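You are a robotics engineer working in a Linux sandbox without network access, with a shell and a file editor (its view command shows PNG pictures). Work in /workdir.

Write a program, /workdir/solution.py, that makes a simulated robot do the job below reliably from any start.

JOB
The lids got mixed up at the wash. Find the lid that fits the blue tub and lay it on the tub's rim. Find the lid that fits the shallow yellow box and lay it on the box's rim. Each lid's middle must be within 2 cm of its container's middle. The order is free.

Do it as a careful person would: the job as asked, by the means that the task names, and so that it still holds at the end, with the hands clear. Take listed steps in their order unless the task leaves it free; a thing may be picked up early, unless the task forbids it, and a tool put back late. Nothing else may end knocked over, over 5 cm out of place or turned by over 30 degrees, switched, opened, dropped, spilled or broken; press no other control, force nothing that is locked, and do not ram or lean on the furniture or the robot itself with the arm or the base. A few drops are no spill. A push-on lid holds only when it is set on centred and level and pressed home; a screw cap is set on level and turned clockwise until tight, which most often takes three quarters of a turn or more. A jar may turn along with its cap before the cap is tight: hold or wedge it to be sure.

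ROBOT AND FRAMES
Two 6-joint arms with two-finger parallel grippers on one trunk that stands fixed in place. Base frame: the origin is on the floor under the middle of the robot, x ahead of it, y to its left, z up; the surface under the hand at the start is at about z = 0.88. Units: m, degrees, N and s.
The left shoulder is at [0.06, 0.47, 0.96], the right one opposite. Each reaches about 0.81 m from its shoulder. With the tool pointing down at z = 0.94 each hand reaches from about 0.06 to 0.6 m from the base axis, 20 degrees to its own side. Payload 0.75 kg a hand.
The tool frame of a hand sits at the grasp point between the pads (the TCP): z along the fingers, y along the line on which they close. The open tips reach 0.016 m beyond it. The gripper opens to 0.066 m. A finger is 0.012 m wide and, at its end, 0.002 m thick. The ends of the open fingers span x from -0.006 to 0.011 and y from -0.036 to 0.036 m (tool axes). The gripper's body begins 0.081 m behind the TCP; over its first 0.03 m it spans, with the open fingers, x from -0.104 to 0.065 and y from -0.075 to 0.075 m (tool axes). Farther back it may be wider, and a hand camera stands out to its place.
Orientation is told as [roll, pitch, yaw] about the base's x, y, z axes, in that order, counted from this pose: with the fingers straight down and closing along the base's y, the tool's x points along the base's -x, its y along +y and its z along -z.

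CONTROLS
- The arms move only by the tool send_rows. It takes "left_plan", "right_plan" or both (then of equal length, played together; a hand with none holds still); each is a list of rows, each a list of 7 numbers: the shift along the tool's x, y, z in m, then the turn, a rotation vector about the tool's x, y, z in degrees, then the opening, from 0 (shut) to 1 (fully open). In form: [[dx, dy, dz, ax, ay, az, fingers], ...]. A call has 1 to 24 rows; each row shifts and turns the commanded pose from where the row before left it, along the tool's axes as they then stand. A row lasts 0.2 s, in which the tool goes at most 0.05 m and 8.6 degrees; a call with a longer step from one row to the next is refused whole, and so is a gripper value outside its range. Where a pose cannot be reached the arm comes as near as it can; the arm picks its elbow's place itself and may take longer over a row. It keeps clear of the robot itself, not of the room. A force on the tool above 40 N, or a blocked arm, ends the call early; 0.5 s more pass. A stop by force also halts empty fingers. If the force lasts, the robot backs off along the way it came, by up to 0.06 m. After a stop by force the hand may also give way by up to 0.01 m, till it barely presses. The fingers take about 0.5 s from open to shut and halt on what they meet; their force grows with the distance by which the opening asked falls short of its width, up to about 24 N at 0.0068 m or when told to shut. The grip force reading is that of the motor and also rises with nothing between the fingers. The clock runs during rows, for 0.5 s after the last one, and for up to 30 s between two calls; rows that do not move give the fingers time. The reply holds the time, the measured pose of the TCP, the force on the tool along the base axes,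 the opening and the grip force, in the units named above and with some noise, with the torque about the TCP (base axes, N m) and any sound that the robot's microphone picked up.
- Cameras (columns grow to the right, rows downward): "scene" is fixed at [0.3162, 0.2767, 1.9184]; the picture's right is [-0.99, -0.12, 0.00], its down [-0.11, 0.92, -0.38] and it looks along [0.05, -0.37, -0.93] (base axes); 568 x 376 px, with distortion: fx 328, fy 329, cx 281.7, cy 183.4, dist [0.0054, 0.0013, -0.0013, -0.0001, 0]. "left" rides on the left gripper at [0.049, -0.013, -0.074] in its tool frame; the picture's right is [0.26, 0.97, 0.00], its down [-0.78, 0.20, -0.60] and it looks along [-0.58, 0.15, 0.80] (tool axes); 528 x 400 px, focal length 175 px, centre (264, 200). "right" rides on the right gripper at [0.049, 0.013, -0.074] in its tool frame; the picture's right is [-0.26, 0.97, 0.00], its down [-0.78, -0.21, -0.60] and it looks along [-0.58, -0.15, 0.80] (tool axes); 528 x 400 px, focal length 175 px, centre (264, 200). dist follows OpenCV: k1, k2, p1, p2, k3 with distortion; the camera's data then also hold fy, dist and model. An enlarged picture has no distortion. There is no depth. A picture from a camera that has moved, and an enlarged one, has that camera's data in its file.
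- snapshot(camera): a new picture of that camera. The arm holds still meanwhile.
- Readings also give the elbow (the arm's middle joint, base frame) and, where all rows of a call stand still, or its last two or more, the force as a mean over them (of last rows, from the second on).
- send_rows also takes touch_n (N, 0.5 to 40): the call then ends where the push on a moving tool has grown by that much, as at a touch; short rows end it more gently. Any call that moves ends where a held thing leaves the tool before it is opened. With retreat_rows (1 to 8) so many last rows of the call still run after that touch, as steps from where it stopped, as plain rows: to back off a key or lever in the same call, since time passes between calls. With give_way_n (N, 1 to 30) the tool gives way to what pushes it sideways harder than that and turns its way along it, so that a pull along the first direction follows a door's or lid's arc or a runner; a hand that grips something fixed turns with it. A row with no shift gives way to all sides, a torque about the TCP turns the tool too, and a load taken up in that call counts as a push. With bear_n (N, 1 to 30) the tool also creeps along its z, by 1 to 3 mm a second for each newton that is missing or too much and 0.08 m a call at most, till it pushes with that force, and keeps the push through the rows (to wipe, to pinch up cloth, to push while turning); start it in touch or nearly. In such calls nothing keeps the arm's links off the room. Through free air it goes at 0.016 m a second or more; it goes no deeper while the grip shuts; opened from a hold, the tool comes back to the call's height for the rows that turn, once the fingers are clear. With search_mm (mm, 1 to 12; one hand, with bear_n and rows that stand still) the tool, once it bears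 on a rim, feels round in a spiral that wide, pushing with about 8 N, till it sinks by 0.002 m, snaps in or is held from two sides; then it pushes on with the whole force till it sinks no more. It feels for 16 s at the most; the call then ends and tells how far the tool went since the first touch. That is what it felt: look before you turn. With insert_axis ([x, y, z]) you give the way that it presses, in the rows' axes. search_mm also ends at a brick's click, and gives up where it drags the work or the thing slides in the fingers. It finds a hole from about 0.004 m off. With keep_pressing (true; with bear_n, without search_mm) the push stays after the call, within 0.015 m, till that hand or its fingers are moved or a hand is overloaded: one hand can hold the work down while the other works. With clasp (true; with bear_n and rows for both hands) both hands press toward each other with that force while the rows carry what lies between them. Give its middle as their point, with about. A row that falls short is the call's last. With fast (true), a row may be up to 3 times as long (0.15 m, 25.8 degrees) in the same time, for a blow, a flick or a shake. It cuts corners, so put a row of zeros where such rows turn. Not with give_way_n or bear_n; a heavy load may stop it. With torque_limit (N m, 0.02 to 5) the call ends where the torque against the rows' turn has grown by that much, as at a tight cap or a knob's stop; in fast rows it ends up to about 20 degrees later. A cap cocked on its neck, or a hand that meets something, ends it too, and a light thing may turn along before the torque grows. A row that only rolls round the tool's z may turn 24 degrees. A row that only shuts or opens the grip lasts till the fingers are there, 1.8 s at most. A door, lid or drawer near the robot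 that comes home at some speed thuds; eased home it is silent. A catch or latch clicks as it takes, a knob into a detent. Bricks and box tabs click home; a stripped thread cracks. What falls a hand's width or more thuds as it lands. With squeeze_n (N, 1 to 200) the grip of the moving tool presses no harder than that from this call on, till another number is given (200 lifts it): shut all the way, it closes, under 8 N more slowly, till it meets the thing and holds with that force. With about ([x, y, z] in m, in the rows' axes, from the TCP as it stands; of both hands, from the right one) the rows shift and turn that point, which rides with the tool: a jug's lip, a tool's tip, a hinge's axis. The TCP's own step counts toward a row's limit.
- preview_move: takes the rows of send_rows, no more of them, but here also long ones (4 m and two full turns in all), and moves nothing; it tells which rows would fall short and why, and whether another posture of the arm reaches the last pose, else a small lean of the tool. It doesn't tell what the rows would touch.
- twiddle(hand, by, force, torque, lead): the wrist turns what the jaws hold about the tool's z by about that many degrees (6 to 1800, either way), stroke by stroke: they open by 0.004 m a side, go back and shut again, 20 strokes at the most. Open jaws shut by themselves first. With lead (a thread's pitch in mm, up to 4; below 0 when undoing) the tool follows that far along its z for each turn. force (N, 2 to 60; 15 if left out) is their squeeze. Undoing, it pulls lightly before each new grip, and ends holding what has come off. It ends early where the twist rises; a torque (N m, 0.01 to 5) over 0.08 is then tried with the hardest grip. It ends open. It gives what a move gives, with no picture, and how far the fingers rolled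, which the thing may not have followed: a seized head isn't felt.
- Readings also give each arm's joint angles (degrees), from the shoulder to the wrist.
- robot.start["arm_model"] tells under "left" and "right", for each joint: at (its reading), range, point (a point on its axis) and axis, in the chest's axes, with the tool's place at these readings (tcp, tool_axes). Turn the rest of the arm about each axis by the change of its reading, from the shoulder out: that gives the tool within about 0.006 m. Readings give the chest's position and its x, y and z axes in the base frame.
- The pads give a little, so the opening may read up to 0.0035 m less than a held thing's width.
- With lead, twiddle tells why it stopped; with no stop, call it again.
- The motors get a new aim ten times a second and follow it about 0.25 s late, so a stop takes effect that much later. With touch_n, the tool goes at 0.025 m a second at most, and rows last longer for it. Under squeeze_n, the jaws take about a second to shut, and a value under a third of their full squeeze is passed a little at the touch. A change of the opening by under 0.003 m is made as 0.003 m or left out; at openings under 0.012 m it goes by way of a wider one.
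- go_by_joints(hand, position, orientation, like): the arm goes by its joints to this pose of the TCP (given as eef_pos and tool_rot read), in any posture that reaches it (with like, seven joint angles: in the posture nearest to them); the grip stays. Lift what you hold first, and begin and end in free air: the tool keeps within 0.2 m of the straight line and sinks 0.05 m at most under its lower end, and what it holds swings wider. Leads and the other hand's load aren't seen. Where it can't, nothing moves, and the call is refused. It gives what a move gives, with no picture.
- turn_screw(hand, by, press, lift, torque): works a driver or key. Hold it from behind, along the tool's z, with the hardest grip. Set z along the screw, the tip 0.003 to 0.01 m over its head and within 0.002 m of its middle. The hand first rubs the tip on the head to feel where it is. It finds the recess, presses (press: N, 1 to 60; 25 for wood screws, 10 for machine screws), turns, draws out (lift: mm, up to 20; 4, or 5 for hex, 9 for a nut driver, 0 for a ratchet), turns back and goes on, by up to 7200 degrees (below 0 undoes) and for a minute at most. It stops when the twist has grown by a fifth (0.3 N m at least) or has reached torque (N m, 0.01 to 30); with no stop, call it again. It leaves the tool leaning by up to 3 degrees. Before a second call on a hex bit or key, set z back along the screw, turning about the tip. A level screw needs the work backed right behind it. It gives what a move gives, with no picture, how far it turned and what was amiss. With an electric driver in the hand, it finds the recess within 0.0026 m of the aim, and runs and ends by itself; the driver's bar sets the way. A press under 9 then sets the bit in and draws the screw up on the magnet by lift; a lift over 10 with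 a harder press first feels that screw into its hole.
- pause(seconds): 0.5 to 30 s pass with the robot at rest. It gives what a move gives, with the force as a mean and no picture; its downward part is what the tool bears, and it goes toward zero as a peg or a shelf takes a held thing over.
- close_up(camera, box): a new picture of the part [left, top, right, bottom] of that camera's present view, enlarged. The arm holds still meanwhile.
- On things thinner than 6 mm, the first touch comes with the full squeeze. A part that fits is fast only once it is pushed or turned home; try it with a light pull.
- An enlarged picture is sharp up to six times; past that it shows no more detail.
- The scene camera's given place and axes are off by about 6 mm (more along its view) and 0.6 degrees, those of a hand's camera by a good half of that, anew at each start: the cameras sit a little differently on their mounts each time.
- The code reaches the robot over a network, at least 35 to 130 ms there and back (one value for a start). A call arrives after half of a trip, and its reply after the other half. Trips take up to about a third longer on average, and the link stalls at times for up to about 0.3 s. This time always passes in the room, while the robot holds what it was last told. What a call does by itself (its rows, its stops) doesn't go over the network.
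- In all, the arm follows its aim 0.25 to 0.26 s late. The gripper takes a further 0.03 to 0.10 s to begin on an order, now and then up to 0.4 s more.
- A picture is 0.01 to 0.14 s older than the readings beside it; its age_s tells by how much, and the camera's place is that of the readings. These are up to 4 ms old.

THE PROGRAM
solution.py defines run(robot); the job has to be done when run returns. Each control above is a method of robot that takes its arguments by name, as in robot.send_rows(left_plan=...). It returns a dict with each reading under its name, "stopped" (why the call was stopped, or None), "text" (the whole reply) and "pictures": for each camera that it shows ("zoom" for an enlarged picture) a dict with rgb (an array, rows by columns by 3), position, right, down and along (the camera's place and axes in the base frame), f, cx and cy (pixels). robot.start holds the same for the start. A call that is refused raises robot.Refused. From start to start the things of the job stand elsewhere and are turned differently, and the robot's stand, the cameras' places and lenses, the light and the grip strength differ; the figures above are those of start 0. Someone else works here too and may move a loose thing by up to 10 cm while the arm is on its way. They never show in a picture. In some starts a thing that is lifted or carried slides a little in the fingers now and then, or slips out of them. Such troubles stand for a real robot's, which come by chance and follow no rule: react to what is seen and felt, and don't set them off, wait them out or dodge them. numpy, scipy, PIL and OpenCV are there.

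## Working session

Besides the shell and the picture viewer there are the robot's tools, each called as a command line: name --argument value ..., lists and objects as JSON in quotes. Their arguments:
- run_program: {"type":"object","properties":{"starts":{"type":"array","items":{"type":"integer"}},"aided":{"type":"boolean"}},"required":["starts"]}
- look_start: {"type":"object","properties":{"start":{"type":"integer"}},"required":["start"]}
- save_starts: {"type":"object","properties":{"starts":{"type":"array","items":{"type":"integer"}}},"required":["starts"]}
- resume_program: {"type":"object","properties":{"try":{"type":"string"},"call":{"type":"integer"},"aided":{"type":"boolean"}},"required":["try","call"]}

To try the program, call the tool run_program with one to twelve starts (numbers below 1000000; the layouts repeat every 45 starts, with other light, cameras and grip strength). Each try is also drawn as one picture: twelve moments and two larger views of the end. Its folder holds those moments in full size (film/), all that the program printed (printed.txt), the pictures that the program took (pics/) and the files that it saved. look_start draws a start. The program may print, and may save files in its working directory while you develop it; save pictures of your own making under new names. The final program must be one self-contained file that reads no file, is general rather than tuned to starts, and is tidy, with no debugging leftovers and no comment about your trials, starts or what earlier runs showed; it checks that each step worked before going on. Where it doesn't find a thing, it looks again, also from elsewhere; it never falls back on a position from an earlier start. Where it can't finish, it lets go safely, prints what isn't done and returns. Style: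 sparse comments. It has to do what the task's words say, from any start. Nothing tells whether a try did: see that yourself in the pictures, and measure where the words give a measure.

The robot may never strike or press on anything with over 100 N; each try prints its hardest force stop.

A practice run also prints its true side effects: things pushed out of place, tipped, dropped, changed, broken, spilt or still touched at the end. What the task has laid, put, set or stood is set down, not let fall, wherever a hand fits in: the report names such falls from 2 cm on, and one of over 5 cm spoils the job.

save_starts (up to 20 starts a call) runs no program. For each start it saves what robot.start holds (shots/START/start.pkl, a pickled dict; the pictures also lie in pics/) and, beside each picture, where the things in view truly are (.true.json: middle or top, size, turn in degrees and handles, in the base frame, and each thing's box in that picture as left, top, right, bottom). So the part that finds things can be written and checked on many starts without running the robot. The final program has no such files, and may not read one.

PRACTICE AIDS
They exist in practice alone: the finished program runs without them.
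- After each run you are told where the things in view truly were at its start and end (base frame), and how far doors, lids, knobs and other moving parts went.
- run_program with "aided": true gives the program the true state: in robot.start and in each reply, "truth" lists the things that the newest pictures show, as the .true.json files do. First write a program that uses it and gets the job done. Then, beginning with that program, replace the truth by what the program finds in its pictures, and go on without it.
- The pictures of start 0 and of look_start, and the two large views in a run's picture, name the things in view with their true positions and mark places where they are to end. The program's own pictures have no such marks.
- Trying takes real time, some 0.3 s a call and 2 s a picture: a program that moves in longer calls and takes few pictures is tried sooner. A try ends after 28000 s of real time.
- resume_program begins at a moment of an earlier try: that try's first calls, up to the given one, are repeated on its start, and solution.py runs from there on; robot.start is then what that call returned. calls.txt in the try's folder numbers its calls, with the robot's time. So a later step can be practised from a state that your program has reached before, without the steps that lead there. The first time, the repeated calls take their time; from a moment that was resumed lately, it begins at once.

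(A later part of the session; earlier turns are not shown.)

run_program --starts '[901,902,904,906,907,908,909,911,912,913,917]'

```text
start 901: the program ran to its end; ended at 177 s after 147 calls; force stops 0; side effects: none; picture: runs/050_start901/film.png
truly, at the start (base frame, m): blue tub lid middle [0.42, 0.22, 1.009], turned -180.0 degrees; blue tub middle [0.37, -0.01, 0.908], turned 87.0 degrees; yellow food box lid middle [0.48, -0.45, 1.009], turned 90.0 degrees; yellow food box middle [0.56, -0.22, 1.006], turned 180.0 degrees; sugar pot middle [0.42, 0.22, 0.942], turned 90.0 degrees; mixing bowl middle [0.56, -0.22, 0.935], turned 90.0 degrees; measuring cup middle [0.48, -0.45, 0.943], turned 90.0 degrees
truly, at the end (base frame, m): blue tub lid middle [0.376, -0.011, 0.936], turned -93.0 degrees; blue tub middle [0.374, -0.011, 0.908], turned 87.0 degrees; yellow food box lid middle [0.56, -0.22, 1.022], turned 180.0 degrees; yellow food box middle [0.56, -0.22, 1.006], turned -180.0 degrees; sugar pot lid middle [0.398, -0.65, 0.915], turned 90.0 degrees; measuring cup middle [0.48, -0.45, 0.943], turned 90.0 degrees
truly, parts that move: calculator clear key slides from 0 (shut) to 2 (open) mm: -0 at the start, -0 to -0 on the way, -0 at the end; calculator zero key slides from 0 (shut) to 2 (open) mm: -0 at the start, -0 to -0 on the way, -0 at the end; calculator one key slides from 0 (shut) to 2 (open) mm: -0 at the start, -0 to -0 on the way, -0 at the end; calculator divide key slides from 0 (shut) to 2 (open) mm: -0 at the start, -0 to -0 on the way, -0 at the end; calculator two key slides from 0 (shut) to 2 (open) mm: -0 at the start, -0 to -0 on the way, -0 at the end; calculator equals key slides from 0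 (shut) to 2 (open) mm: -0 at the start, -0 to -0 on the way, -0 at the end; calculator three key slides from 0 (shut) to 2 (open) mm: -0 at the start, -0 to -0 on the way, -0 at the end; calculator four key slides from 0 (shut) to 2 (open) mm: -0 at the start, -0 to -0 on the way, -0 at the end

start 902: the program ran to its end; ended at 168 s after 141 calls; force stops 0; side effects: none; picture: runs/050_start902/film.png
truly, at the start (base frame, m): blue tub lid middle [0.42, 0.27, 1.009], turned -180.0 degrees; blue tub middle [0.421, 0.087, 0.908], turned 75.0 degrees; yellow food box lid middle [0.48, -0.4, 1.009], turned 90.0 degrees; yellow food box middle [0.56, -0.17, 1.006], turned 180.0 degrees; sugar pot middle [0.42, 0.27, 0.942], turned 90.0 degrees; mug middle [0.617, 0.266, 0.936], turned -85.0 degrees; mixing bowl middle [0.56, -0.17, 0.935], turned 90.0 degrees; measuring cup middle [0.48, -0.4, 0.943], turned 90.0 degrees; top counter drawer middle [0.543, 0.499, 0.744], slid to 0.0 (shut 0.0, open 0.46)
truly, at the end (base frame, m): blue tub lid middle [0.421, 0.089, 0.936], turned -105.0 degrees; blue tub middle [0.421, 0.087, 0.908], turned 75.0 degrees; yellow food box lid middle [0.561, -0.167, 1.022], turned -180.0 degrees; yellow food box middle [0.56, -0.17, 1.006], turned 180.0 degrees; sugar pot lid middle [0.464, -0.6, 0.915], turned 90.0 degrees; measuring cup middle [0.48, -0.4, 0.943], turned 90.0 degrees
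truly, parts that move: top counter drawer slides from 0 (shut) to 460 (open) mm: 0 at the start, 0 to 0 on the way, 0 at the end; calculator divide key slides from 0 (shut) to 2 (open) mm: -0 at the start, -0 to -0 on the way, -0 at the end; calculator equals key slides from 0 (shut) to 2 (open) mm: -0 at the start, -0 to -0 on the way, -0 at the end; calculator plus key slides from 0 (shut) to 2 (open) mm: -0 at the start, -0 to -0 on the way, -0 at the end; calculator zero key slides from 0 (shut) to 2 (open) mm: -0 at the start, -0 to -0 on the way, -0 at the end; calculator three key slides from 0 (shut) to 2 (open) mm: -0 at the start, -0 to -0 on the way, -0 at the end; calculator minus key slides from 0 (shut) to 2 (open) mm: -0 at the start, -0 to -0 on the way, -0 at the end; calculator two key slides from 0 (shut) to 2 (open) mm: -0 at the start, -0 to -0 on the way, -0 at the end

start 904: the program ran to its end; ended at 171 s after 144 calls; force stops 0; side effects: none; picture: runs/050_start904/film.png
truly, at the start (base frame, m): blue tub lid middle [0.42, 0.17, 1.009], turned -180.0 degrees; blue tub middle [0.351, -0.001, 0.908], turned 110.0 degrees; yellow food box lid middle [0.48, -0.5, 1.009], turned 90.0 degrees; yellow food box middle [0.56, -0.27, 1.006], turned 180.0 degrees; mixing bowl middle [0.56, -0.27, 0.935], turned 90.0 degrees; sugar pot middle [0.42, 0.17, 0.942], turned 90.0 degrees; measuring cup middle [0.48, -0.5, 0.943], turned 90.0 degrees; mug middle [0.617, 0.166, 0.936], turned -85.0 degrees; top counter drawer middle [0.543, 0.399, 0.744], slid to 0.0 (shut 0.0, open 0.46)
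truly, at the end (base frame, m): blue tub lid middle [0.35, 0.0, 0.936], turned 109.0 degrees; blue tub middle [0.351, -0.001, 0.908], turned 110.0 degrees; yellow food box lid middle [0.56, -0.268, 1.022], turned -179.0 degrees; yellow food box middle [0.56, -0.27, 1.006], turned -180.0 degrees; measuring cup middle [0.48, -0.5, 0.943], turned 90.0 degrees; sugar pot lid middle [0.42, -0.741, 0.915], turned 90.0 degrees
truly, parts that move: top counter drawer slides from 0 (shut) to 460 (open) mm: 0 at the start, 0 to 0 on the way, 0 at the end; calculator zero key slides from 0 (shut) to 2 (open) mm: -0 at the start, -0 to -0 on the way, -0 at the end; calculator divide key slides from 0 (shut) to 2 (open) mm: -0 at the start, -0 to -0 on the way, -0 at the end; calculator clear key slides from 0 (shut) to 2 (open) mm: -0 at the start, -0 to -0 on the way, -0 at the end; calculator equals key slides from 0 (shut) to 2 (open) mm: -0 at the start, -0 to -0 on the way, -0 at the end; calculator two key slides from 0 (shut) to 2 (open) mm: -0 at the start, -0 to -0 on the way, -0 at the end; calculator one key slides from 0 (shut) to 2 (open) mm: -0 at the start, -0 to -0 on the way, -0 at the end; calculator three key slides from 0 (shut) to 2 (open) mm: -0 at the start, -0 to -0 on the way, -0 at the end

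start 906: the program ran to its end; ended at 172 s after 150 calls; force stops 0; side effects: none; picture: runs/050_start906/film.png
truly, at the start (base frame, m): blue tub lid middle [0.47, 0.22, 1.009], turned -180.0 degrees; blue tub middle [0.459, 0.029, 0.908], turned -152.0 degrees; yellow food box lid middle [0.53, -0.45, 1.009], turned 90.0 degrees; yellow food box middle [0.61, -0.22, 1.006], turned 180.0 degrees; sugar pot middle [0.47, 0.22, 0.942], turned 90.0 degrees; mixing bowl middle [0.61, -0.22, 0.935], turned 90.0 degrees; measuring cup middle [0.53, -0.45, 0.943], turned 90.0 degrees
truly, at the end (base frame, m): blue tub lid middle [0.457, 0.028, 0.936], turned -152.0 degrees; blue tub middle [0.459, 0.029, 0.908], turned -152.0 degrees; yellow food box lid middle [0.611, -0.219, 1.022], turned -180.0 degrees; yellow food box middle [0.61, -0.22, 1.006], turned -180.0 degrees; sugar pot lid middle [0.47, -0.608, 0.915], turned 90.0 degrees; measuring cup middle [0.53, -0.45, 0.943], turned 90.0 degrees
truly, parts that move: calculator clear key slides from 0 (shut) to 2 (open) mm: -0 at the start, -0 to -0 on the way, -0 at the end; calculator zero key slides from 0 (shut) to 2 (open) mm: -0 at the start, -0 to -0 on the way, -0 at the end; calculator divide key slides from 0 (shut) to 2 (open) mm: -0 at the start, -0 to -0 on the way, -0 at the end; calculator equals key slides from 0 (shut) to 2 (open) mm: -0 at the start, -0 to -0 on the way, -0 at the end; calculator one key slides from 0 (shut) to 2 (open) mm: -0 at the start, -0 to -0 on the way, -0 at the end; calculator two key slides from 0 (shut) to 2 (open) mm: -0 at the start, -0 to -0 on the way, -0 at the end; calculator three key slides from 0 (shut) to 2 (open) mm: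 -0 at the start, -0 to -0 on the way, -0 at the end; calculator plus key slides from 0 (shut) to 2 (open) mm: -0 at the start, -0 to -0 on the way, -0 at the end

start 907: the program ran to its end; ended at 158 s after 144 calls; force stops 0; side effects: none; picture: runs/050_start907/film.png
truly, at the start (base frame, m): blue tub lid middle [0.42, 0.17, 1.009], turned -180.0 degrees; blue tub middle [0.431, -0.044, 0.908], turned 129.0 degrees; yellow food box lid middle [0.48, -0.5, 1.009], turned 90.0 degrees; yellow food box middle [0.56, -0.27, 1.006], turned 180.0 degrees; mixing bowl middle [0.56, -0.27, 0.935], turned 90.0 degrees; sugar pot middle [0.42, 0.17, 0.942], turned 90.0 degrees; measuring cup middle [0.48, -0.5, 0.943], turned 90.0 degrees; mug middle [0.617, 0.166, 0.936], turned -85.0 degrees; top counter drawer middle [0.543, 0.399, 0.744], slid to 0.0 (shut 0.0, open 0.46)
truly, at the end (base frame, m): blue tub lid middle [0.432, -0.042, 0.936], turned 130.0 degrees; blue tub middle [0.431, -0.044, 0.908], turned 129.0 degrees; yellow food box lid middle [0.56, -0.269, 1.022], turned -179.0 degrees; yellow food box middle [0.56, -0.27, 1.006], turned -180.0 degrees; sugar pot lid middle [0.42, -0.633, 0.915], turned 90.0 degrees; measuring cup middle [0.48, -0.5, 0.943], turned 90.0 degrees
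truly, parts that move: top counter drawer slides from 0 (shut) to 460 (open) mm: 0 at the start, 0 to 0 on the way, 0 at the end; calculator clear key slides from 0 (shut) to 2 (open) mm: -0 at the start, -0 to -0 on the way, -0 at the end; calculator zero key slides from 0 (shut) to 2 (open) mm: -0 at the start, -0 to -0 on the way, -0 at the end; calculator divide key slides from 0 (shut) to 2 (open) mm: -0 at the start, -0 to -0 on the way, -0 at the end; calculator equals key slides from 0 (shut) to 2 (open) mm: -0 at the start, -0 to -0 on the way, -0 at the end; calculator one key slides from 0 (shut) to 2 (open) mm: -0 at the start, -0 to -0 on the way, -0 at the end; calculator two key slides from 0 (shut) to 2 (open) mm: -0 at the start, -0 to -0 on the way, -0 at the end; calculator three key slides from 0 (shut) to 2 (open) mm: -0 at the start, -0 to -0 on the way, -0 at the end

start 908: the program ran to its end; ended at 154 s after 140 calls; force stops 0; side effects: none; picture: runs/050_start908/film.png
truly, at the start (base frame, m): blue tub lid middle [0.42, 0.22, 1.009], turned -180.0 degrees; blue tub middle [0.432, -0.025, 0.908], turned 80.0 degrees; yellow food box lid middle [0.48, -0.45, 1.009], turned 90.0 degrees; yellow food box middle [0.56, -0.22, 1.006], turned 180.0 degrees; sugar pot middle [0.42, 0.22, 0.942], turned 90.0 degrees; mixing bowl middle [0.56, -0.22, 0.935], turned 90.0 degrees; mug middle [0.617, 0.216, 0.936], turned -85.0 degrees; top counter drawer middle [0.543, 0.449, 0.744], slid to 0.0 (shut 0.0, open 0.46)
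truly, at the end (base frame, m): blue tub lid middle [0.432, -0.025, 0.936], turned -99.0 degrees; blue tub middle [0.432, -0.025, 0.908], turned 80.0 degrees; yellow food box lid middle [0.561, -0.219, 1.022], turned -179.0 degrees; yellow food box middle [0.56, -0.22, 1.006], turned -180.0 degrees; sugar pot lid middle [0.371, -0.65, 0.915], turned 90.0 degrees; measuring cup middle [0.48, -0.45, 0.943], turned 90.0 degrees
truly, parts that move: top counter drawer slides from 0 (shut) to 460 (open) mm: 0 at the start, 0 to 0 on the way, 0 at the end; calculator clear key slides from 0 (shut) to 2 (open) mm: -0 at the start, -0 to -0 on the way, -0 at the end; calculator zero key slides from 0 (shut) to 2 (open) mm: -0 at the start, -0 to -0 on the way, -0 at the end; calculator one key slides from 0 (shut) to 2 (open) mm: -0 at the start, -0 to -0 on the way, -0 at the end; calculator divide key slides from 0 (shut) to 2 (open) mm: -0 at the start, -0 to -0 on the way, -0 at the end; calculator equals key slides from 0 (shut) to 2 (open) mm: -0 at the start, -0 to -0 on the way, -0 at the end; calculator two key slides from 0 (shut) to 2 (open) mm: -0 at the start, -0 to -0 on the way, -0 at the end; calculator three key slides from 0 (shut) to 2 (open) mm: -0 at the start, -0 to -0 on the way, -0 at the end

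start 909: the program ran to its end; ended at 168 s after 142 calls; force stops 0; side effects: none; picture: runs/050_start909/film.png
truly, at the start (base frame, m): blue tub lid middle [0.42, 0.27, 1.009], turned -180.0 degrees; blue tub middle [0.406, 0.038, 0.908], turned 173.0 degrees; yellow food box lid middle [0.48, -0.4, 1.009], turned 90.0 degrees; yellow food box middle [0.56, -0.17, 1.006], turned 180.0 degrees; sugar pot middle [0.42, 0.27, 0.942], turned 90.0 degrees; mixing bowl middle [0.56, -0.17, 0.935], turned 90.0 degrees; measuring cup middle [0.48, -0.4, 0.943], turned 90.0 degrees; calculator equals key middle [0.62, 0.137, 0.899], slid to -0.0 (shut 0.0, open 0.002); calculator divide key middle [0.625, 0.16, 0.899], slid to -0.0 (shut 0.0, open 0.002); calculator zero key middle [0.63, 0.184, 0.899], slid to -0.0 (shut 0.0, open 0.002); calculator plus key middle [0.643, 0.132, 0.899], slid to -0.0 (shut 0.0, open 0.002); mug middle [0.617, 0.266, 0.936], turned -85.0 degrees; calculator three key middle [0.648, 0.156, 0.899], slid to -0.0 (shut 0.0, open 0.002); calculator clear key middle [0.635, 0.207, 0.899], slid to -0.0 (shut 0.0, open 0.002)
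truly, at the end (base frame, m): blue tub lid middle [0.407, 0.039, 0.936], turned 174.0 degrees; blue tub middle [0.406, 0.038, 0.908], turned 173.0 degrees; yellow food box lid middle [0.561, -0.167, 1.022], turned -179.0 degrees; yellow food box middle [0.56, -0.17, 1.006], turned 180.0 degrees; sugar pot lid middle [0.42, -0.537, 0.915], turned 90.0 degrees; measuring cup middle [0.48, -0.4, 0.943], turned 90.0 degrees
truly, parts that move: calculator equals key slides from 0 (shut) to 2 (open) mm: -0 at the start, -0 to -0 on the way, -0 at the end; calculator divide key slides from 0 (shut) to 2 (open) mm: -0 at the start, -0 to -0 on the way, -0 at the end; calculator zero key slides from 0 (shut) to 2 (open) mm: -0 at the start, -0 to -0 on the way, -0 at the end; calculator plus key slides from 0 (shut) to 2 (open) mm: -0 at the start, -0 to -0 on the way, -0 at the end; calculator three key slides from 0 (shut) to 2 (open) mm: -0 at the start, -0 to -0 on the way, -0 at the end; calculator clear key slides from 0 (shut) to 2 (open) mm: -0 at the start, -0 to -0 on the way, -0 at the end; calculator two key slides from 0 (shut) to 2 (open) mm: -0 at the start, -0 to -0 on the way, -0 at the end; calculator one key slides from 0 (shut) to 2 (open) mm: -0 at the start, -0 to -0 on the way, -0 at the end

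start 911: the program ran to its end; ended at 162 s after 141 calls; force stops 0; side effects: none; picture: runs/050_start911/film.png
truly, at the start (base frame, m): blue tub lid middle [0.42, 0.17, 1.009], turned -180.0 degrees; blue tub middle [0.401, -0.003, 0.908], turned -129.0 degrees; yellow food box lid middle [0.48, -0.5, 1.009], turned 90.0 degrees; yellow food box middle [0.56, -0.27, 1.006], turned 180.0 degrees; mixing bowl middle [0.56, -0.27, 0.935], turned 90.0 degrees; sugar pot middle [0.42, 0.17, 0.942], turned 90.0 degrees; measuring cup middle [0.48, -0.5, 0.943], turned 90.0 degrees; mug middle [0.617, 0.166, 0.936], turned -85.0 degrees; top counter drawer middle [0.543, 0.399, 0.744], slid to 0.0 (shut 0.0, open 0.46)
truly, at the end (base frame, m): blue tub lid middle [0.403, -0.003, 0.936], turned -129.0 degrees; blue tub middle [0.401, -0.003, 0.908], turned -129.0 degrees; yellow food box lid middle [0.559, -0.267, 1.022], turned -179.0 degrees; yellow food box middle [0.56, -0.27, 1.006], turned -180.0 degrees; sugar pot lid middle [0.42, -0.63, 0.915], turned 90.0 degrees; measuring cup middle [0.48, -0.5, 0.943], turned 90.0 degrees
truly, parts that move: top counter drawer slides from 0 (shut) to 460 (open) mm: 0 at the start, 0 to 0 on the way, 0 at the end; calculator one key slides from 0 (shut) to 2 (open) mm: -0 at the start, -0 to -0 on the way, -0 at the end; calculator divide key slides from 0 (shut) to 2 (open) mm: -0 at the start, -0 to -0 on the way, -0 at the end; calculator two key slides from 0 (shut) to 2 (open) mm: -0 at the start, -0 to -0 on the way, -0 at the end; calculator equals key slides from 0 (shut) to 2 (open) mm: -0 at the start, -0 to -0 on the way, -0 at the end; calculator four key slides from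 0 (shut) to 2 (open) mm: -0 at the start, -0 to -0 on the way, -0 at the end; calculator zero key slides from 0 (shut) to 2 (open) mm: -0 at the start, -0 to -0 on the way, -0 at the end; calculator three key slides from 0 (shut) to 2 (open) mm: -0 at the start, -0 to -0 on the way, -0 at the end

start 912: the program ran to its end; ended at 166 s after 155 calls; force stops 0; side effects: none; picture: runs/050_start912/film.png
truly, at the start (base frame, m): blue tub lid middle [0.42, 0.27, 1.009], turned -180.0 degrees; blue tub middle [0.419, 0.087, 0.908], turned -151.0 degrees; yellow food box lid middle [0.48, -0.4, 1.009], turned 90.0 degrees; yellow food box middle [0.56, -0.17, 1.006], turned -180.0 degrees; sugar pot middle [0.42, 0.27, 0.942], turned 90.0 degrees; mixing bowl middle [0.56, -0.17, 0.935], turned 90.0 degrees; measuring cup middle [0.48, -0.4, 0.943], turned 90.0 degrees; calculator equals key middle [0.62, 0.137, 0.899], slid to -0.0 (shut 0.0, open 0.002); calculator divide key middle [0.625, 0.161, 0.899], slid to -0.0 (shut 0.0, open 0.002); calculator zero key middle [0.63, 0.184, 0.899], slid to -0.0 (shut 0.0, open 0.002); calculator plus key middle [0.643, 0.132, 0.899], slid to -0.0 (shut 0.0, open 0.002); mug middle [0.617, 0.267, 0.936], turned -85.0 degrees; calculator three key middle [0.648, 0.156, 0.899], slid to -0.0 (shut 0.0, open 0.002); calculator clear key middle [0.635, 0.208, 0.899], slid to -0.0 (shut 0.0, open 0.002)
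truly, at the end (base frame, m): blue tub lid middle [0.422, 0.086, 0.936], turned -151.0 degrees; blue tub middle [0.419, 0.087, 0.908], turned -151.0 degrees; yellow food box lid middle [0.559, -0.167, 1.022], turned -180.0 degrees; yellow food box middle [0.56, -0.17, 1.006], turned -180.0 degrees; sugar pot lid middle [0.42, -0.571, 0.915], turned 90.0 degrees; measuring cup middle [0.48, -0.4, 0.943], turned 90.0 degrees
truly, parts that move: calculator equals key slides from 0 (shut) to 2 (open) mm: -0 at the start, -0 to -0 on the way, -0 at the end; calculator divide key slides from 0 (shut) to 2 (open) mm: -0 at the start, -0 to -0 on the way, -0 at the end; calculator zero key slides from 0 (shut) to 2 (open) mm: -0 at the start, -0 to -0 on the way, -0 at the end; calculator plus key slides from 0 (shut) to 2 (open) mm: -0 at the start, -0 to -0 on the way, -0 at the end; calculator three key slides from 0 (shut) to 2 (open) mm: -0 at the start, -0 to -0 on the way, -0 at the end; calculator clear key slides from 0 (shut) to 2 (open) mm: -0 at the start, -0 to -0 on the way, -0 at the end; calculator one key slides from 0 (shut) to 2 (open) mm: -0 at the start, -0 to -0 on the way, -0 at the end; calculator two key slides from 0 (shut) to 2 (open) mm: -0 at the start, -0 to -0 on the way, -0 at the end

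start 913: the program ran to its end; ended at 162 s after 149 calls; force stops 0; side effects: none; picture: runs/050_start913/film.png
truly, at the start (base frame, m): blue tub lid middle [0.47, 0.17, 1.009], turned -180.0 degrees; blue tub middle [0.417, -0.031, 0.908], turned -57.0 degrees; yellow food box lid middle [0.53, -0.5, 1.009], turned 90.0 degrees; yellow food box middle [0.61, -0.27, 1.006], turned 180.0 degrees; measuring cup middle [0.53, -0.5, 0.943], turned 90.0 degrees; mixing bowl middle [0.61, -0.27, 0.935], turned 90.0 degrees; sugar pot middle [0.47, 0.17, 0.942], turned 90.0 degrees
truly, at the end (base frame, m): blue tub lid middle [0.415, -0.033, 0.936], turned 122.0 degrees; blue tub middle [0.417, -0.031, 0.908], turned -57.0 degrees; yellow food box lid middle [0.609, -0.27, 1.022], turned 180.0 degrees; yellow food box middle [0.61, -0.27, 1.006], turned -180.0 degrees; sugar pot lid middle [0.409, -0.7, 0.915], turned 90.0 degrees; measuring cup middle [0.53, -0.5, 0.943], turned 90.0 degrees
truly, parts that move: calculator zero key slides from 0 (shut) to 2 (open) mm: -0 at the start, -0 to -0 on the way, -0 at the end; calculator clear key slides from 0 (shut) to 2 (open) mm: -0 at the start, -0 to -0 on the way, -0 at the end; calculator divide key slides from 0 (shut) to 2 (open) mm: -0 at the start, -0 to -0 on the way, -0 at the end; calculator equals key slides from 0 (shut) to 2 (open) mm: -0 at the start, -0 to -0 on the way, -0 at the end; calculator two key slides from 0 (shut) to 2 (open) mm: -0 at the start, -0 to -0 on the way, -0 at the end; calculator one key slides from 0 (shut) to 2 (open) mm: -0 at the start, -0 to -0 on the way, -0 at the end; calculator three key slides from 0 (shut) to 2 (open) mm: -0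 at the start, -0 to -0 on the way, -0 at the end; calculator plus key slides from 0 (shut) to 2 (open) mm: -0 at the start, -0 to -0 on the way, -0 at the end

start 917: the program ran to its end; ended at 163 s after 151 calls; force stops 0; side effects: none; picture: runs/050_start917/film.png
truly, at the start (base frame, m): blue tub lid middle [0.42, 0.22, 1.009], turned -180.0 degrees; blue tub middle [0.442, 0.059, 0.908], turned -164.0 degrees; yellow food box lid middle [0.48, -0.45, 1.009], turned 90.0 degrees; yellow food box middle [0.56, -0.22, 1.006], turned 180.0 degrees; sugar pot middle [0.42, 0.22, 0.942], turned 90.0 degrees; mixing bowl middle [0.56, -0.22, 0.935], turned 90.0 degrees; measuring cup middle [0.48, -0.45, 0.943], turned 90.0 degrees
truly, at the end (base frame, m): blue tub lid middle [0.442, 0.058, 0.936], turned -165.0 degrees; blue tub middle [0.442, 0.059, 0.908], turned -165.0 degrees; yellow food box lid middle [0.559, -0.216, 1.022], turned -180.0 degrees; yellow food box middle [0.56, -0.22, 1.006], turned 180.0 degrees; sugar pot lid middle [0.472, -0.65, 0.915], turned 90.0 degrees; measuring cup middle [0.48, -0.45, 0.943], turned 90.0 degrees
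truly, parts that move: calculator clear key slides from 0 (shut) to 2 (open) mm: -0 at the start, -0 to -0 on the way, -0 at the end; calculator zero key slides from 0 (shut) to 2 (open) mm: -0 at the start, -0 to -0 on the way, -0 at the end; calculator divide key slides from 0 (shut) to 2 (open) mm: -0 at the start, -0 to -0 on the way, -0 at the end; calculator equals key slides from 0 (shut) to 2 (open) mm: -0 at the start, -0 to -0 on the way, -0 at the end; calculator one key slides from 0 (shut) to 2 (open) mm: -0 at the start, -0 to -0 on the way, -0 at the end; calculator two key slides from 0 (shut) to 2 (open) mm: -0 at the start, -0 to -0 on the way, -0 at the end; calculator three key slides from 0 (shut) to 2 (open) mm: -0 at the start, -0 to -0 on the way, -0 at the end; calculator plus key slides from 0 (shut) to 2 (open) mm: -0 at the start, -0 to -0 on the way, -0 at the end
```

```bash
cd /workdir; cmp solution.py tmp/final_049.py && echo unchanged; cat runs/050_*/printed.txt; ls runs | tail -2
```

```text
unchanged
050_start913
050_start917
```

run_program --starts '[918,919,920,921,924,925,926,927,929,930,931]'

```text
start 918: the program ran to its end; ended at 166 s after 143 calls; force stops 0; side effects: none; picture: runs/051_start918/film.png
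truly, at the start (base frame, m): blue tub lid middle [0.47, 0.17, 1.009], turned -180.0 degrees; blue tub middle [0.404, 0.024, 0.908], turned 117.0 degrees; yellow food box lid middle [0.53, -0.5, 1.009], turned 90.0 degrees; yellow food box middle [0.61, -0.27, 1.006], turned 180.0 degrees; sugar pot middle [0.47, 0.17, 0.942], turned 90.0 degrees; measuring cup middle [0.53, -0.5, 0.943], turned 90.0 degrees; mixing bowl middle [0.61, -0.27, 0.935], turned 90.0 degrees; top counter drawer middle [0.593, 0.399, 0.744], slid to 0.0 (shut 0.0, open 0.46); mug middle [0.667, 0.166, 0.936], turned -85.0 degrees
truly, at the end (base frame, m): blue tub lid middle [0.407, 0.022, 0.936], turned 118.0 degrees; blue tub middle [0.404, 0.024, 0.908], turned 117.0 degrees; yellow food box lid middle [0.609, -0.268, 1.022], turned -180.0 degrees; yellow food box middle [0.61, -0.27, 1.006], turned 180.0 degrees; sugar pot lid middle [0.407, -0.7, 0.915], turned 90.0 degrees; measuring cup middle [0.53, -0.5, 0.943], turned 90.0 degrees
truly, parts that move: top counter drawer slides from 0 (shut) to 460 (open) mm: 0 at the start, 0 to 0 on the way, 0 at the end; calculator zero key slides from 0 (shut) to 2 (open) mm: -0 at the start, -0 to -0 on the way, -0 at the end; calculator clear key slides from 0 (shut) to 2 (open) mm: -0 at the start, -0 to -0 on the way, -0 at the end; calculator divide key slides from 0 (shut) to 2 (open) mm: -0 at the start, -0 to -0 on the way, -0 at the end; calculator equals key slides from 0 (shut) to 2 (open) mm: -0 at the start, -0 to -0 on the way, -0 at the end; calculator two key slides from 0 (shut) to 2 (open) mm: -0 at the start, -0 to -0 on the way, -0 at the end; calculator one key slides from 0 (shut) to 2 (open) mm: -0 at the start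, -0 to -0 on the way, -0 at the end; calculator three key slides from 0 (shut) to 2 (open) mm: -0 at the start, -0 to -0 on the way, -0 at the end

start 919: the program ran to its end; ended at 171 s after 149 calls; force stops 0; side effects: none; picture: runs/051_start919/film.png
truly, at the start (base frame, m): blue tub lid middle [0.42, 0.17, 1.009], turned -180.0 degrees; blue tub middle [0.496, -0.014, 0.908], turned 108.0 degrees; yellow food box lid middle [0.48, -0.5, 1.009], turned 90.0 degrees; yellow food box middle [0.56, -0.27, 1.006], turned 180.0 degrees; mixing bowl middle [0.56, -0.27, 0.935], turned 90.0 degrees; measuring cup middle [0.48, -0.5, 0.943], turned 90.0 degrees; sugar pot middle [0.42, 0.17, 0.942], turned 90.0 degrees; mug middle [0.617, 0.166, 0.936], turned -85.0 degrees; top counter drawer middle [0.543, 0.399, 0.744], slid to 0.0 (shut 0.0, open 0.46)
truly, at the end (base frame, m): blue tub lid middle [0.497, -0.014, 0.936], turned 109.0 degrees; blue tub middle [0.496, -0.014, 0.908], turned 108.0 degrees; yellow food box lid middle [0.561, -0.273, 1.022], turned 180.0 degrees; yellow food box middle [0.56, -0.27, 1.006], turned 180.0 degrees; sugar pot lid middle [0.42, -0.671, 0.915], turned 90.0 degrees; measuring cup middle [0.48, -0.5, 0.943], turned 90.0 degrees
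truly, parts that move: top counter drawer slides from 0 (shut) to 460 (open) mm: 0 at the start, 0 to 0 on the way, 0 at the end; calculator equals key slides from 0 (shut) to 2 (open) mm: -0 at the start, -0 to -0 on the way, -0 at the end; calculator divide key slides from 0 (shut) to 2 (open) mm: -0 at the start, -0 to -0 on the way, -0 at the end; calculator zero key slides from 0 (shut) to 2 (open) mm: -0 at the start, -0 to -0 on the way, -0 at the end; calculator plus key slides from 0 (shut) to 2 (open) mm: -0 at the start, -0 to -0 on the way, -0 at the end; calculator three key slides from 0 (shut) to 2 (open) mm: -0 at the start, -0 to -0 on the way, -0 at the end; calculator clear key slides from 0 (shut) to 2 (open) mm: -0 at the start, -0 to -0 on the way, -0 at the end; calculator two key slides from 0 (shut) to 2 (open) mm: -0 at the start, -0 to -0 on the way, -0 at the end

start 920: the program ran to its end; ended at 152 s after 144 calls; force stops 0; side effects: none; picture: runs/051_start920/film.png
truly, at the start (base frame, m): blue tub lid middle [0.42, 0.27, 1.009], turned -180.0 degrees; blue tub middle [0.42, 0.018, 0.908], turned -5.0 degrees; yellow food box lid middle [0.48, -0.4, 1.009], turned 90.0 degrees; yellow food box middle [0.56, -0.17, 1.006], turned 180.0 degrees; sugar pot middle [0.42, 0.27, 0.942], turned 90.0 degrees; measuring cup middle [0.48, -0.4, 0.943], turned 90.0 degrees; mixing bowl middle [0.56, -0.17, 0.935], turned 90.0 degrees; mug middle [0.617, 0.266, 0.936], turned -85.0 degrees
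truly, at the end (base frame, m): blue tub lid middle [0.42, 0.017, 0.936], turned 175.0 degrees; blue tub middle [0.42, 0.018, 0.908], turned -5.0 degrees; yellow food box lid middle [0.559, -0.169, 1.022], turned -179.0 degrees; yellow food box middle [0.56, -0.17, 1.006], turned -180.0 degrees; sugar pot lid middle [0.455, -0.6, 0.915], turned 90.0 degrees; measuring cup middle [0.48, -0.4, 0.943], turned 90.0 degrees
truly, parts that move: calculator clear key slides from 0 (shut) to 2 (open) mm: -0 at the start, -0 to -0 on the way, -0 at the end; calculator zero key slides from 0 (shut) to 2 (open) mm: -0 at the start, -0 to -0 on the way, -0 at the end; calculator divide key slides from 0 (shut) to 2 (open) mm: -0 at the start, -0 to -0 on the way, -0 at the end; calculator equals key slides from 0 (shut) to 2 (open) mm: -0 at the start, -0 to -0 on the way, -0 at the end; calculator one key slides from 0 (shut) to 2 (open) mm: -0 at the start, -0 to -0 on the way, -0 at the end; calculator two key slides from 0 (shut) to 2 (open) mm: -0 at the start, -0 to -0 on the way, -0 at the end; calculator three key slides from 0 (shut) to 2 (open) mm: -0 at the start, -0 to -0 on the way, -0 at the end; calculator plus key slides from 0 (shut) to 2 (open) mm: -0 at the start, -0 to -0 on the way, -0 at the end

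start 921: the program ran to its end; ended at 170 s after 148 calls; force stops 0; side effects: none; picture: runs/051_start921/film.png
truly, at the start (base frame, m): blue tub lid middle [0.47, 0.22, 1.009], turned -180.0 degrees; blue tub middle [0.413, -0.037, 0.908], turned -111.0 degrees; yellow food box lid middle [0.53, -0.45, 1.009], turned 90.0 degrees; yellow food box middle [0.61, -0.22, 1.006], turned -180.0 degrees; sugar pot middle [0.47, 0.22, 0.942], turned 90.0 degrees; measuring cup middle [0.53, -0.45, 0.943], turned 90.0 degrees; mixing bowl middle [0.61, -0.22, 0.935], turned 90.0 degrees
truly, at the end (base frame, m): blue tub lid middle [0.414, -0.035, 0.936], turned -111.0 degrees; blue tub middle [0.413, -0.037, 0.908], turned -111.0 degrees; yellow food box lid middle [0.611, -0.22, 1.022], turned 179.0 degrees; yellow food box middle [0.61, -0.22, 1.006], turned -180.0 degrees; sugar pot lid middle [0.431, -0.65, 0.915], turned 90.0 degrees; measuring cup middle [0.53, -0.45, 0.943], turned 90.0 degrees
truly, parts that move: calculator clear key slides from 0 (shut) to 2 (open) mm: -0 at the start, -0 to -0 on the way, -0 at the end; calculator zero key slides from 0 (shut) to 2 (open) mm: -0 at the start, -0 to -0 on the way, -0 at the end; calculator one key slides from 0 (shut) to 2 (open) mm: -0 at the start, -0 to -0 on the way, -0 at the end; calculator divide key slides from 0 (shut) to 2 (open) mm: -0 at the start, -0 to -0 on the way, -0 at the end; calculator two key slides from 0 (shut) to 2 (open) mm: -0 at the start, -0 to -0 on the way, -0 at the end; calculator equals key slides from 0 (shut) to 2 (open) mm: -0 at the start, -0 to -0 on the way, -0 at the end; calculator four key slides from 0 (shut) to 2 (open)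 mm: -0 at the start, -0 to -0 on the way, -0 at the end; calculator three key slides from 0 (shut) to 2 (open) mm: -0 at the start, -0 to -0 on the way, -0 at the end

start 924: the program ran to its end; ended at 164 s after 142 calls; force stops 0; side effects: none; picture: runs/051_start924/film.png
truly, at the start (base frame, m): blue tub lid middle [0.47, 0.22, 1.009], turned -180.0 degrees; blue tub middle [0.503, -0.018, 0.908], turned -156.0 degrees; yellow food box lid middle [0.53, -0.45, 1.009], turned 90.0 degrees; yellow food box middle [0.61, -0.22, 1.006], turned 180.0 degrees; sugar pot middle [0.47, 0.22, 0.942], turned 90.0 degrees; measuring cup middle [0.53, -0.45, 0.943], turned 90.0 degrees; mixing bowl middle [0.61, -0.22, 0.935], turned 90.0 degrees; mug middle [0.667, 0.216, 0.936], turned -85.0 degrees; top counter drawer middle [0.593, 0.449, 0.744], slid to 0.0 (shut 0.0, open 0.46)
truly, at the end (base frame, m): blue tub lid middle [0.504, -0.02, 0.936], turned -156.0 degrees; blue tub middle [0.503, -0.018, 0.908], turned -156.0 degrees; yellow food box lid middle [0.609, -0.218, 1.022], turned -180.0 degrees; yellow food box middle [0.61, -0.22, 1.006], turned 180.0 degrees; sugar pot lid middle [0.47, -0.609, 0.915], turned 90.0 degrees; measuring cup middle [0.53, -0.45, 0.943], turned 90.0 degrees
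truly, parts that move: top counter drawer slides from 0 (shut) to 460 (open) mm: 0 at the start, 0 to 0 on the way, 0 at the end; calculator clear key slides from 0 (shut) to 2 (open) mm: -0 at the start, -0 to -0 on the way, -0 at the end; calculator zero key slides from 0 (shut) to 2 (open) mm: -0 at the start, -0 to -0 on the way, -0 at the end; calculator divide key slides from 0 (shut) to 2 (open) mm: -0 at the start, -0 to -0 on the way, -0 at the end; calculator equals key slides from 0 (shut) to 2 (open) mm: -0 at the start, -0 to -0 on the way, -0 at the end; calculator one key slides from 0 (shut) to 2 (open) mm: -0 at the start, -0 to -0 on the way, -0 at the end; calculator two key slides from 0 (shut) to 2 (open) mm: -0 at the start, -0 to -0 on the way, -0 at the end; calculator three key slides from 0 (shut) to 2 (open) mm: -0 at the start, -0 to -0 on the way, -0 at the end

start 925: the program ran to its end; ended at 160 s after 139 calls; force stops 0; side effects: none; picture: runs/051_start925/film.png
truly, at the start (base frame, m): blue tub lid middle [0.42, 0.17, 1.009], turned -180.0 degrees; blue tub middle [0.492, -0.052, 0.908], turned 155.0 degrees; yellow food box lid middle [0.48, -0.5, 1.009], turned 90.0 degrees; yellow food box middle [0.56, -0.27, 1.006], turned 180.0 degrees; mixing bowl middle [0.56, -0.27, 0.935], turned 90.0 degrees; sugar pot middle [0.42, 0.17, 0.942], turned 90.0 degrees
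truly, at the end (base frame, m): blue tub lid middle [0.49, -0.054, 0.936], turned 153.0 degrees; blue tub middle [0.492, -0.052, 0.908], turned 155.0 degrees; yellow food box lid middle [0.56, -0.268, 1.022], turned 180.0 degrees; yellow food box middle [0.56, -0.27, 1.006], turned 180.0 degrees; sugar pot lid middle [0.42, -0.637, 0.915], turned 90.0 degrees; measuring cup middle [0.48, -0.5, 0.943], turned 90.0 degrees
truly, parts that move: calculator clear key slides from 0 (shut) to 2 (open) mm: -0 at the start, -0 to -0 on the way, -0 at the end; calculator zero key slides from 0 (shut) to 2 (open) mm: -0 at the start, -0 to -0 on the way, -0 at the end; calculator divide key slides from 0 (shut) to 2 (open) mm: -0 at the start, -0 to -0 on the way, -0 at the end; calculator equals key slides from 0 (shut) to 2 (open) mm: -0 at the start, -0 to -0 on the way, -0 at the end; calculator two key slides from 0 (shut) to 2 (open) mm: -0 at the start, -0 to -0 on the way, -0 at the end; calculator one key slides from 0 (shut) to 2 (open) mm: -0 at the start, -0 to -0 on the way, -0 at the end; calculator three key slides from 0 (shut) to 2 (open) mm: -0 at the start, -0 to -0 on the way, -0 at the end; calculator plus key slides from 0 (shut) to 2 (open) mm: -0 at the start, -0 to -0 on the way, -0 at the end

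start 926: the program ran to its end; ended at 171 s after 146 calls; force stops 0; side effects: none; picture: runs/051_start926/film.png
truly, at the start (base frame, m): blue tub lid middle [0.42, 0.27, 1.009], turned -180.0 degrees; blue tub middle [0.368, 0.093, 0.908], turned -29.0 degrees; yellow food box lid middle [0.48, -0.4, 1.009], turned 90.0 degrees; yellow food box middle [0.56, -0.17, 1.006], turned -180.0 degrees; mixing bowl middle [0.56, -0.17, 0.935], turned 90.0 degrees; measuring cup middle [0.48, -0.4, 0.943], turned 90.0 degrees; sugar pot middle [0.42, 0.27, 0.942], turned 90.0 degrees
truly, at the end (base frame, m): blue tub lid middle [0.369, 0.092, 0.936], turned 150.0 degrees; blue tub middle [0.368, 0.093, 0.908], turned -29.0 degrees; yellow food box lid middle [0.56, -0.168, 1.022], turned 1.0 degrees; yellow food box middle [0.56, -0.17, 1.006], turned -180.0 degrees; sugar pot lid middle [0.42, -0.547, 0.915], turned 90.0 degrees; measuring cup middle [0.48, -0.4, 0.943], turned 90.0 degrees
truly, parts that move: calculator zero key slides from 0 (shut) to 2 (open) mm: -0 at the start, -0 to -0 on the way, -0 at the end; calculator clear key slides from 0 (shut) to 2 (open) mm: -0 at the start, -0 to -0 on the way, -0 at the end; calculator divide key slides from 0 (shut) to 2 (open) mm: -0 at the start, -0 to -0 on the way, -0 at the end; calculator equals key slides from 0 (shut) to 2 (open) mm: -0 at the start, -0 to -0 on the way, -0 at the end; calculator two key slides from 0 (shut) to 2 (open) mm: -0 at the start, -0 to -0 on the way, -0 at the end; calculator one key slides from 0 (shut) to 2 (open) mm: -0 at the start, -0 to -0 on the way, -0 at the end; calculator three key slides from 0 (shut) to 2 (open) mm: -0 at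 the start, -0 to -0 on the way, -0 at the end; calculator plus key slides from 0 (shut) to 2 (open) mm: -0 at the start, -0 to -0 on the way, -0 at the end

start 927: the program ran to its end; ended at 170 s after 151 calls; force stops 0; side effects: none; picture: runs/051_start927/film.png
truly, at the start (base frame, m): blue tub lid middle [0.42, 0.17, 1.009], turned -180.0 degrees; blue tub middle [0.463, -0.011, 0.908], turned -168.0 degrees; yellow food box lid middle [0.48, -0.5, 1.009], turned 90.0 degrees; yellow food box middle [0.56, -0.27, 1.006], turned 180.0 degrees; mixing bowl middle [0.56, -0.27, 0.935], turned 90.0 degrees; measuring cup middle [0.48, -0.5, 0.943], turned 90.0 degrees; sugar pot middle [0.42, 0.17, 0.942], turned 90.0 degrees; mug middle [0.617, 0.166, 0.936], turned -85.0 degrees; top counter drawer middle [0.543, 0.399, 0.744], slid to 0.0 (shut 0.0, open 0.46)
truly, at the end (base frame, m): blue tub lid middle [0.461, -0.011, 0.936], turned -166.0 degrees; blue tub middle [0.463, -0.011, 0.908], turned -168.0 degrees; yellow food box lid middle [0.562, -0.268, 1.022], turned -179.0 degrees; yellow food box middle [0.56, -0.27, 1.006], turned -180.0 degrees; sugar pot lid middle [0.42, -0.662, 0.915], turned 90.0 degrees; measuring cup middle [0.48, -0.5, 0.943], turned 90.0 degrees
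truly, parts that move: top counter drawer slides from 0 (shut) to 460 (open) mm: 0 at the start, 0 to 0 on the way, 0 at the end; calculator clear key slides from 0 (shut) to 2 (open) mm: -0 at the start, -0 to -0 on the way, -0 at the end; calculator zero key slides from 0 (shut) to 2 (open) mm: -0 at the start, -0 to -0 on the way, -0 at the end; calculator divide key slides from 0 (shut) to 2 (open) mm: -0 at the start, -0 to -0 on the way, -0 at the end; calculator equals key slides from 0 (shut) to 2 (open) mm: -0 at the start, -0 to -0 on the way, -0 at the end; calculator one key slides from 0 (shut) to 2 (open) mm: -0 at the start, -0 to -0 on the way, -0 at the end; calculator two key slides from 0 (shut) to 2 (open) mm: -0 at the start, -0 to -0 on the way, -0 at the end; calculator three key slides from 0 (shut) to 2 (open) mm: -0 at the start, -0 to -0 on the way, -0 at the end

start 929: the program ran to its end; ended at 159 s after 150 calls; force stops 0; side effects: none; picture: runs/051_start929/film.png
truly, at the start (base frame, m): blue tub lid middle [0.42, 0.17, 1.009], turned -180.0 degrees; blue tub middle [0.374, -0.06, 0.908], turned 168.0 degrees; yellow food box lid middle [0.48, -0.5, 1.009], turned 90.0 degrees; yellow food box middle [0.56, -0.27, 1.006], turned 180.0 degrees; measuring cup middle [0.48, -0.5, 0.943], turned 90.0 degrees; mixing bowl middle [0.56, -0.27, 0.935], turned 90.0 degrees; sugar pot middle [0.42, 0.17, 0.942], turned 90.0 degrees
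truly, at the end (base frame, m): blue tub lid middle [0.373, -0.063, 0.938], turned 167.0 degrees; blue tub middle [0.374, -0.06, 0.908], turned 168.0 degrees; yellow food box lid middle [0.559, -0.268, 1.022], turned 180.0 degrees; yellow food box middle [0.56, -0.27, 1.006], turned 180.0 degrees; sugar pot lid middle [0.42, -0.656, 0.915], turned 90.0 degrees; measuring cup middle [0.48, -0.5, 0.943], turned 90.0 degrees
truly, parts that move: calculator clear key slides from 0 (shut) to 2 (open) mm: -0 at the start, -0 to -0 on the way, -0 at the end; calculator zero key slides from 0 (shut) to 2 (open) mm: -0 at the start, -0 to -0 on the way, -0 at the end; calculator divide key slides from 0 (shut) to 2 (open) mm: -0 at the start, -0 to -0 on the way, -0 at the end; calculator equals key slides from 0 (shut) to 2 (open) mm: -0 at the start, -0 to -0 on the way, -0 at the end; calculator one key slides from 0 (shut) to 2 (open) mm: -0 at the start, -0 to -0 on the way, -0 at the end; calculator two key slides from 0 (shut) to 2 (open) mm: -0 at the start, -0 to -0 on the way, -0 at the end; calculator three key slides from 0 (shut) to 2 (open) mm: -0 at the start, -0 to -0 on the way, -0 at the end; calculator plus key slides from 0 (shut) to 2 (open) mm: -0 at the start, -0 to -0 on the way, -0 at the end

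start 930: the program ran to its end; ended at 181 s after 159 calls; force stops 0; side effects: none; picture: runs/051_start930/film.png
truly, at the start (base frame, m): blue tub lid middle [0.42, 0.22, 1.009], turned -180.0 degrees; blue tub middle [0.444, 0.002, 0.908], turned -119.0 degrees; yellow food box lid middle [0.48, -0.45, 1.009], turned 90.0 degrees; yellow food box middle [0.56, -0.22, 1.006], turned 180.0 degrees; sugar pot middle [0.42, 0.22, 0.942], turned 90.0 degrees; mixing bowl middle [0.56, -0.22, 0.935], turned 90.0 degrees; measuring cup middle [0.48, -0.45, 0.943], turned 90.0 degrees; mug middle [0.617, 0.216, 0.936], turned -85.0 degrees; top counter drawer middle [0.543, 0.449, 0.744], slid to 0.0 (shut 0.0, open 0.46)
truly, at the end (base frame, m): blue tub lid middle [0.445, 0.002, 0.936], turned -120.0 degrees; blue tub middle [0.444, 0.002, 0.908], turned -119.0 degrees; yellow food box lid middle [0.56, -0.219, 1.022], turned 180.0 degrees; yellow food box middle [0.56, -0.22, 1.006], turned 180.0 degrees; sugar pot lid middle [0.462, -0.65, 0.915], turned 90.0 degrees; measuring cup middle [0.48, -0.45, 0.943], turned 90.0 degrees
truly, parts that move: top counter drawer slides from 0 (shut) to 460 (open) mm: 0 at the start, 0 to 0 on the way, 0 at the end; calculator clear key slides from 0 (shut) to 2 (open) mm: -0 at the start, -0 to -0 on the way, -0 at the end; calculator zero key slides from 0 (shut) to 2 (open) mm: -0 at the start, -0 to -0 on the way, -0 at the end; calculator divide key slides from 0 (shut) to 2 (open) mm: -0 at the start, -0 to -0 on the way, -0 at the end; calculator one key slides from 0 (shut) to 2 (open) mm: -0 at the start, -0 to -0 on the way, -0 at the end; calculator equals key slides from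 0 (shut) to 2 (open) mm: -0 at the start, -0 to -0 on the way, -0 at the end; calculator two key slides from 0 (shut) to 2 (open) mm: -0 at the start, -0 to -0 on the way, -0 at the end; calculator three key slides from 0 (shut) to 2 (open) mm: -0 at the start, -0 to -0 on the way, -0 at the end

start 931: the program ran to its end; ended at 164 s after 143 calls; force stops 0; side effects: none; picture: runs/051_start931/film.png
truly, at the start (base frame, m): blue tub lid middle [0.42, 0.17, 1.009], turned -180.0 degrees; blue tub middle [0.468, -0.053, 0.908], turned -160.0 degrees; yellow food box lid middle [0.48, -0.5, 1.009], turned 90.0 degrees; yellow food box middle [0.56, -0.27, 1.006], turned 180.0 degrees; mixing bowl middle [0.56, -0.27, 0.935], turned 90.0 degrees; sugar pot middle [0.42, 0.17, 0.942], turned 90.0 degrees; measuring cup middle [0.48, -0.5, 0.943], turned 90.0 degrees; mug middle [0.617, 0.166, 0.936], turned -85.0 degrees; top counter drawer middle [0.543, 0.399, 0.744], slid to 0.0 (shut 0.0, open 0.46)
truly, at the end (base frame, m): blue tub lid middle [0.468, -0.052, 0.936], turned -160.0 degrees; blue tub middle [0.468, -0.053, 0.908], turned -160.0 degrees; yellow food box lid middle [0.56, -0.268, 1.022], turned 180.0 degrees; yellow food box middle [0.56, -0.27, 1.006], turned 180.0 degrees; measuring cup middle [0.48, -0.5, 0.943], turned 90.0 degrees; sugar pot lid middle [0.42, -0.746, 0.915], turned 90.0 degrees
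truly, parts that move: top counter drawer slides from 0 (shut) to 460 (open) mm: 0 at the start, 0 to 0 on the way, 0 at the end; calculator clear key slides from 0 (shut) to 2 (open) mm: -0 at the start, -0 to -0 on the way, -0 at the end; calculator zero key slides from 0 (shut) to 2 (open) mm: -0 at the start, -0 to -0 on the way, -0 at the end; calculator divide key slides from 0 (shut) to 2 (open) mm: -0 at the start, -0 to -0 on the way, -0 at the end; calculator equals key slides from 0 (shut) to 2 (open) mm: -0 at the start, -0 to -0 on the way, -0 at the end; calculator one key slides from 0 (shut) to 2 (open) mm: -0 at the start, -0 to -0 on the way, -0 at the end; calculator two key slides from 0 (shut) to 2 (open) mm: -0 at the start, -0 to -0 on the way, -0 at the end; calculator three key slides from 0 (shut) to 2 (open) mm: -0 at the start, -0 to -0 on the way, -0 at the end
```

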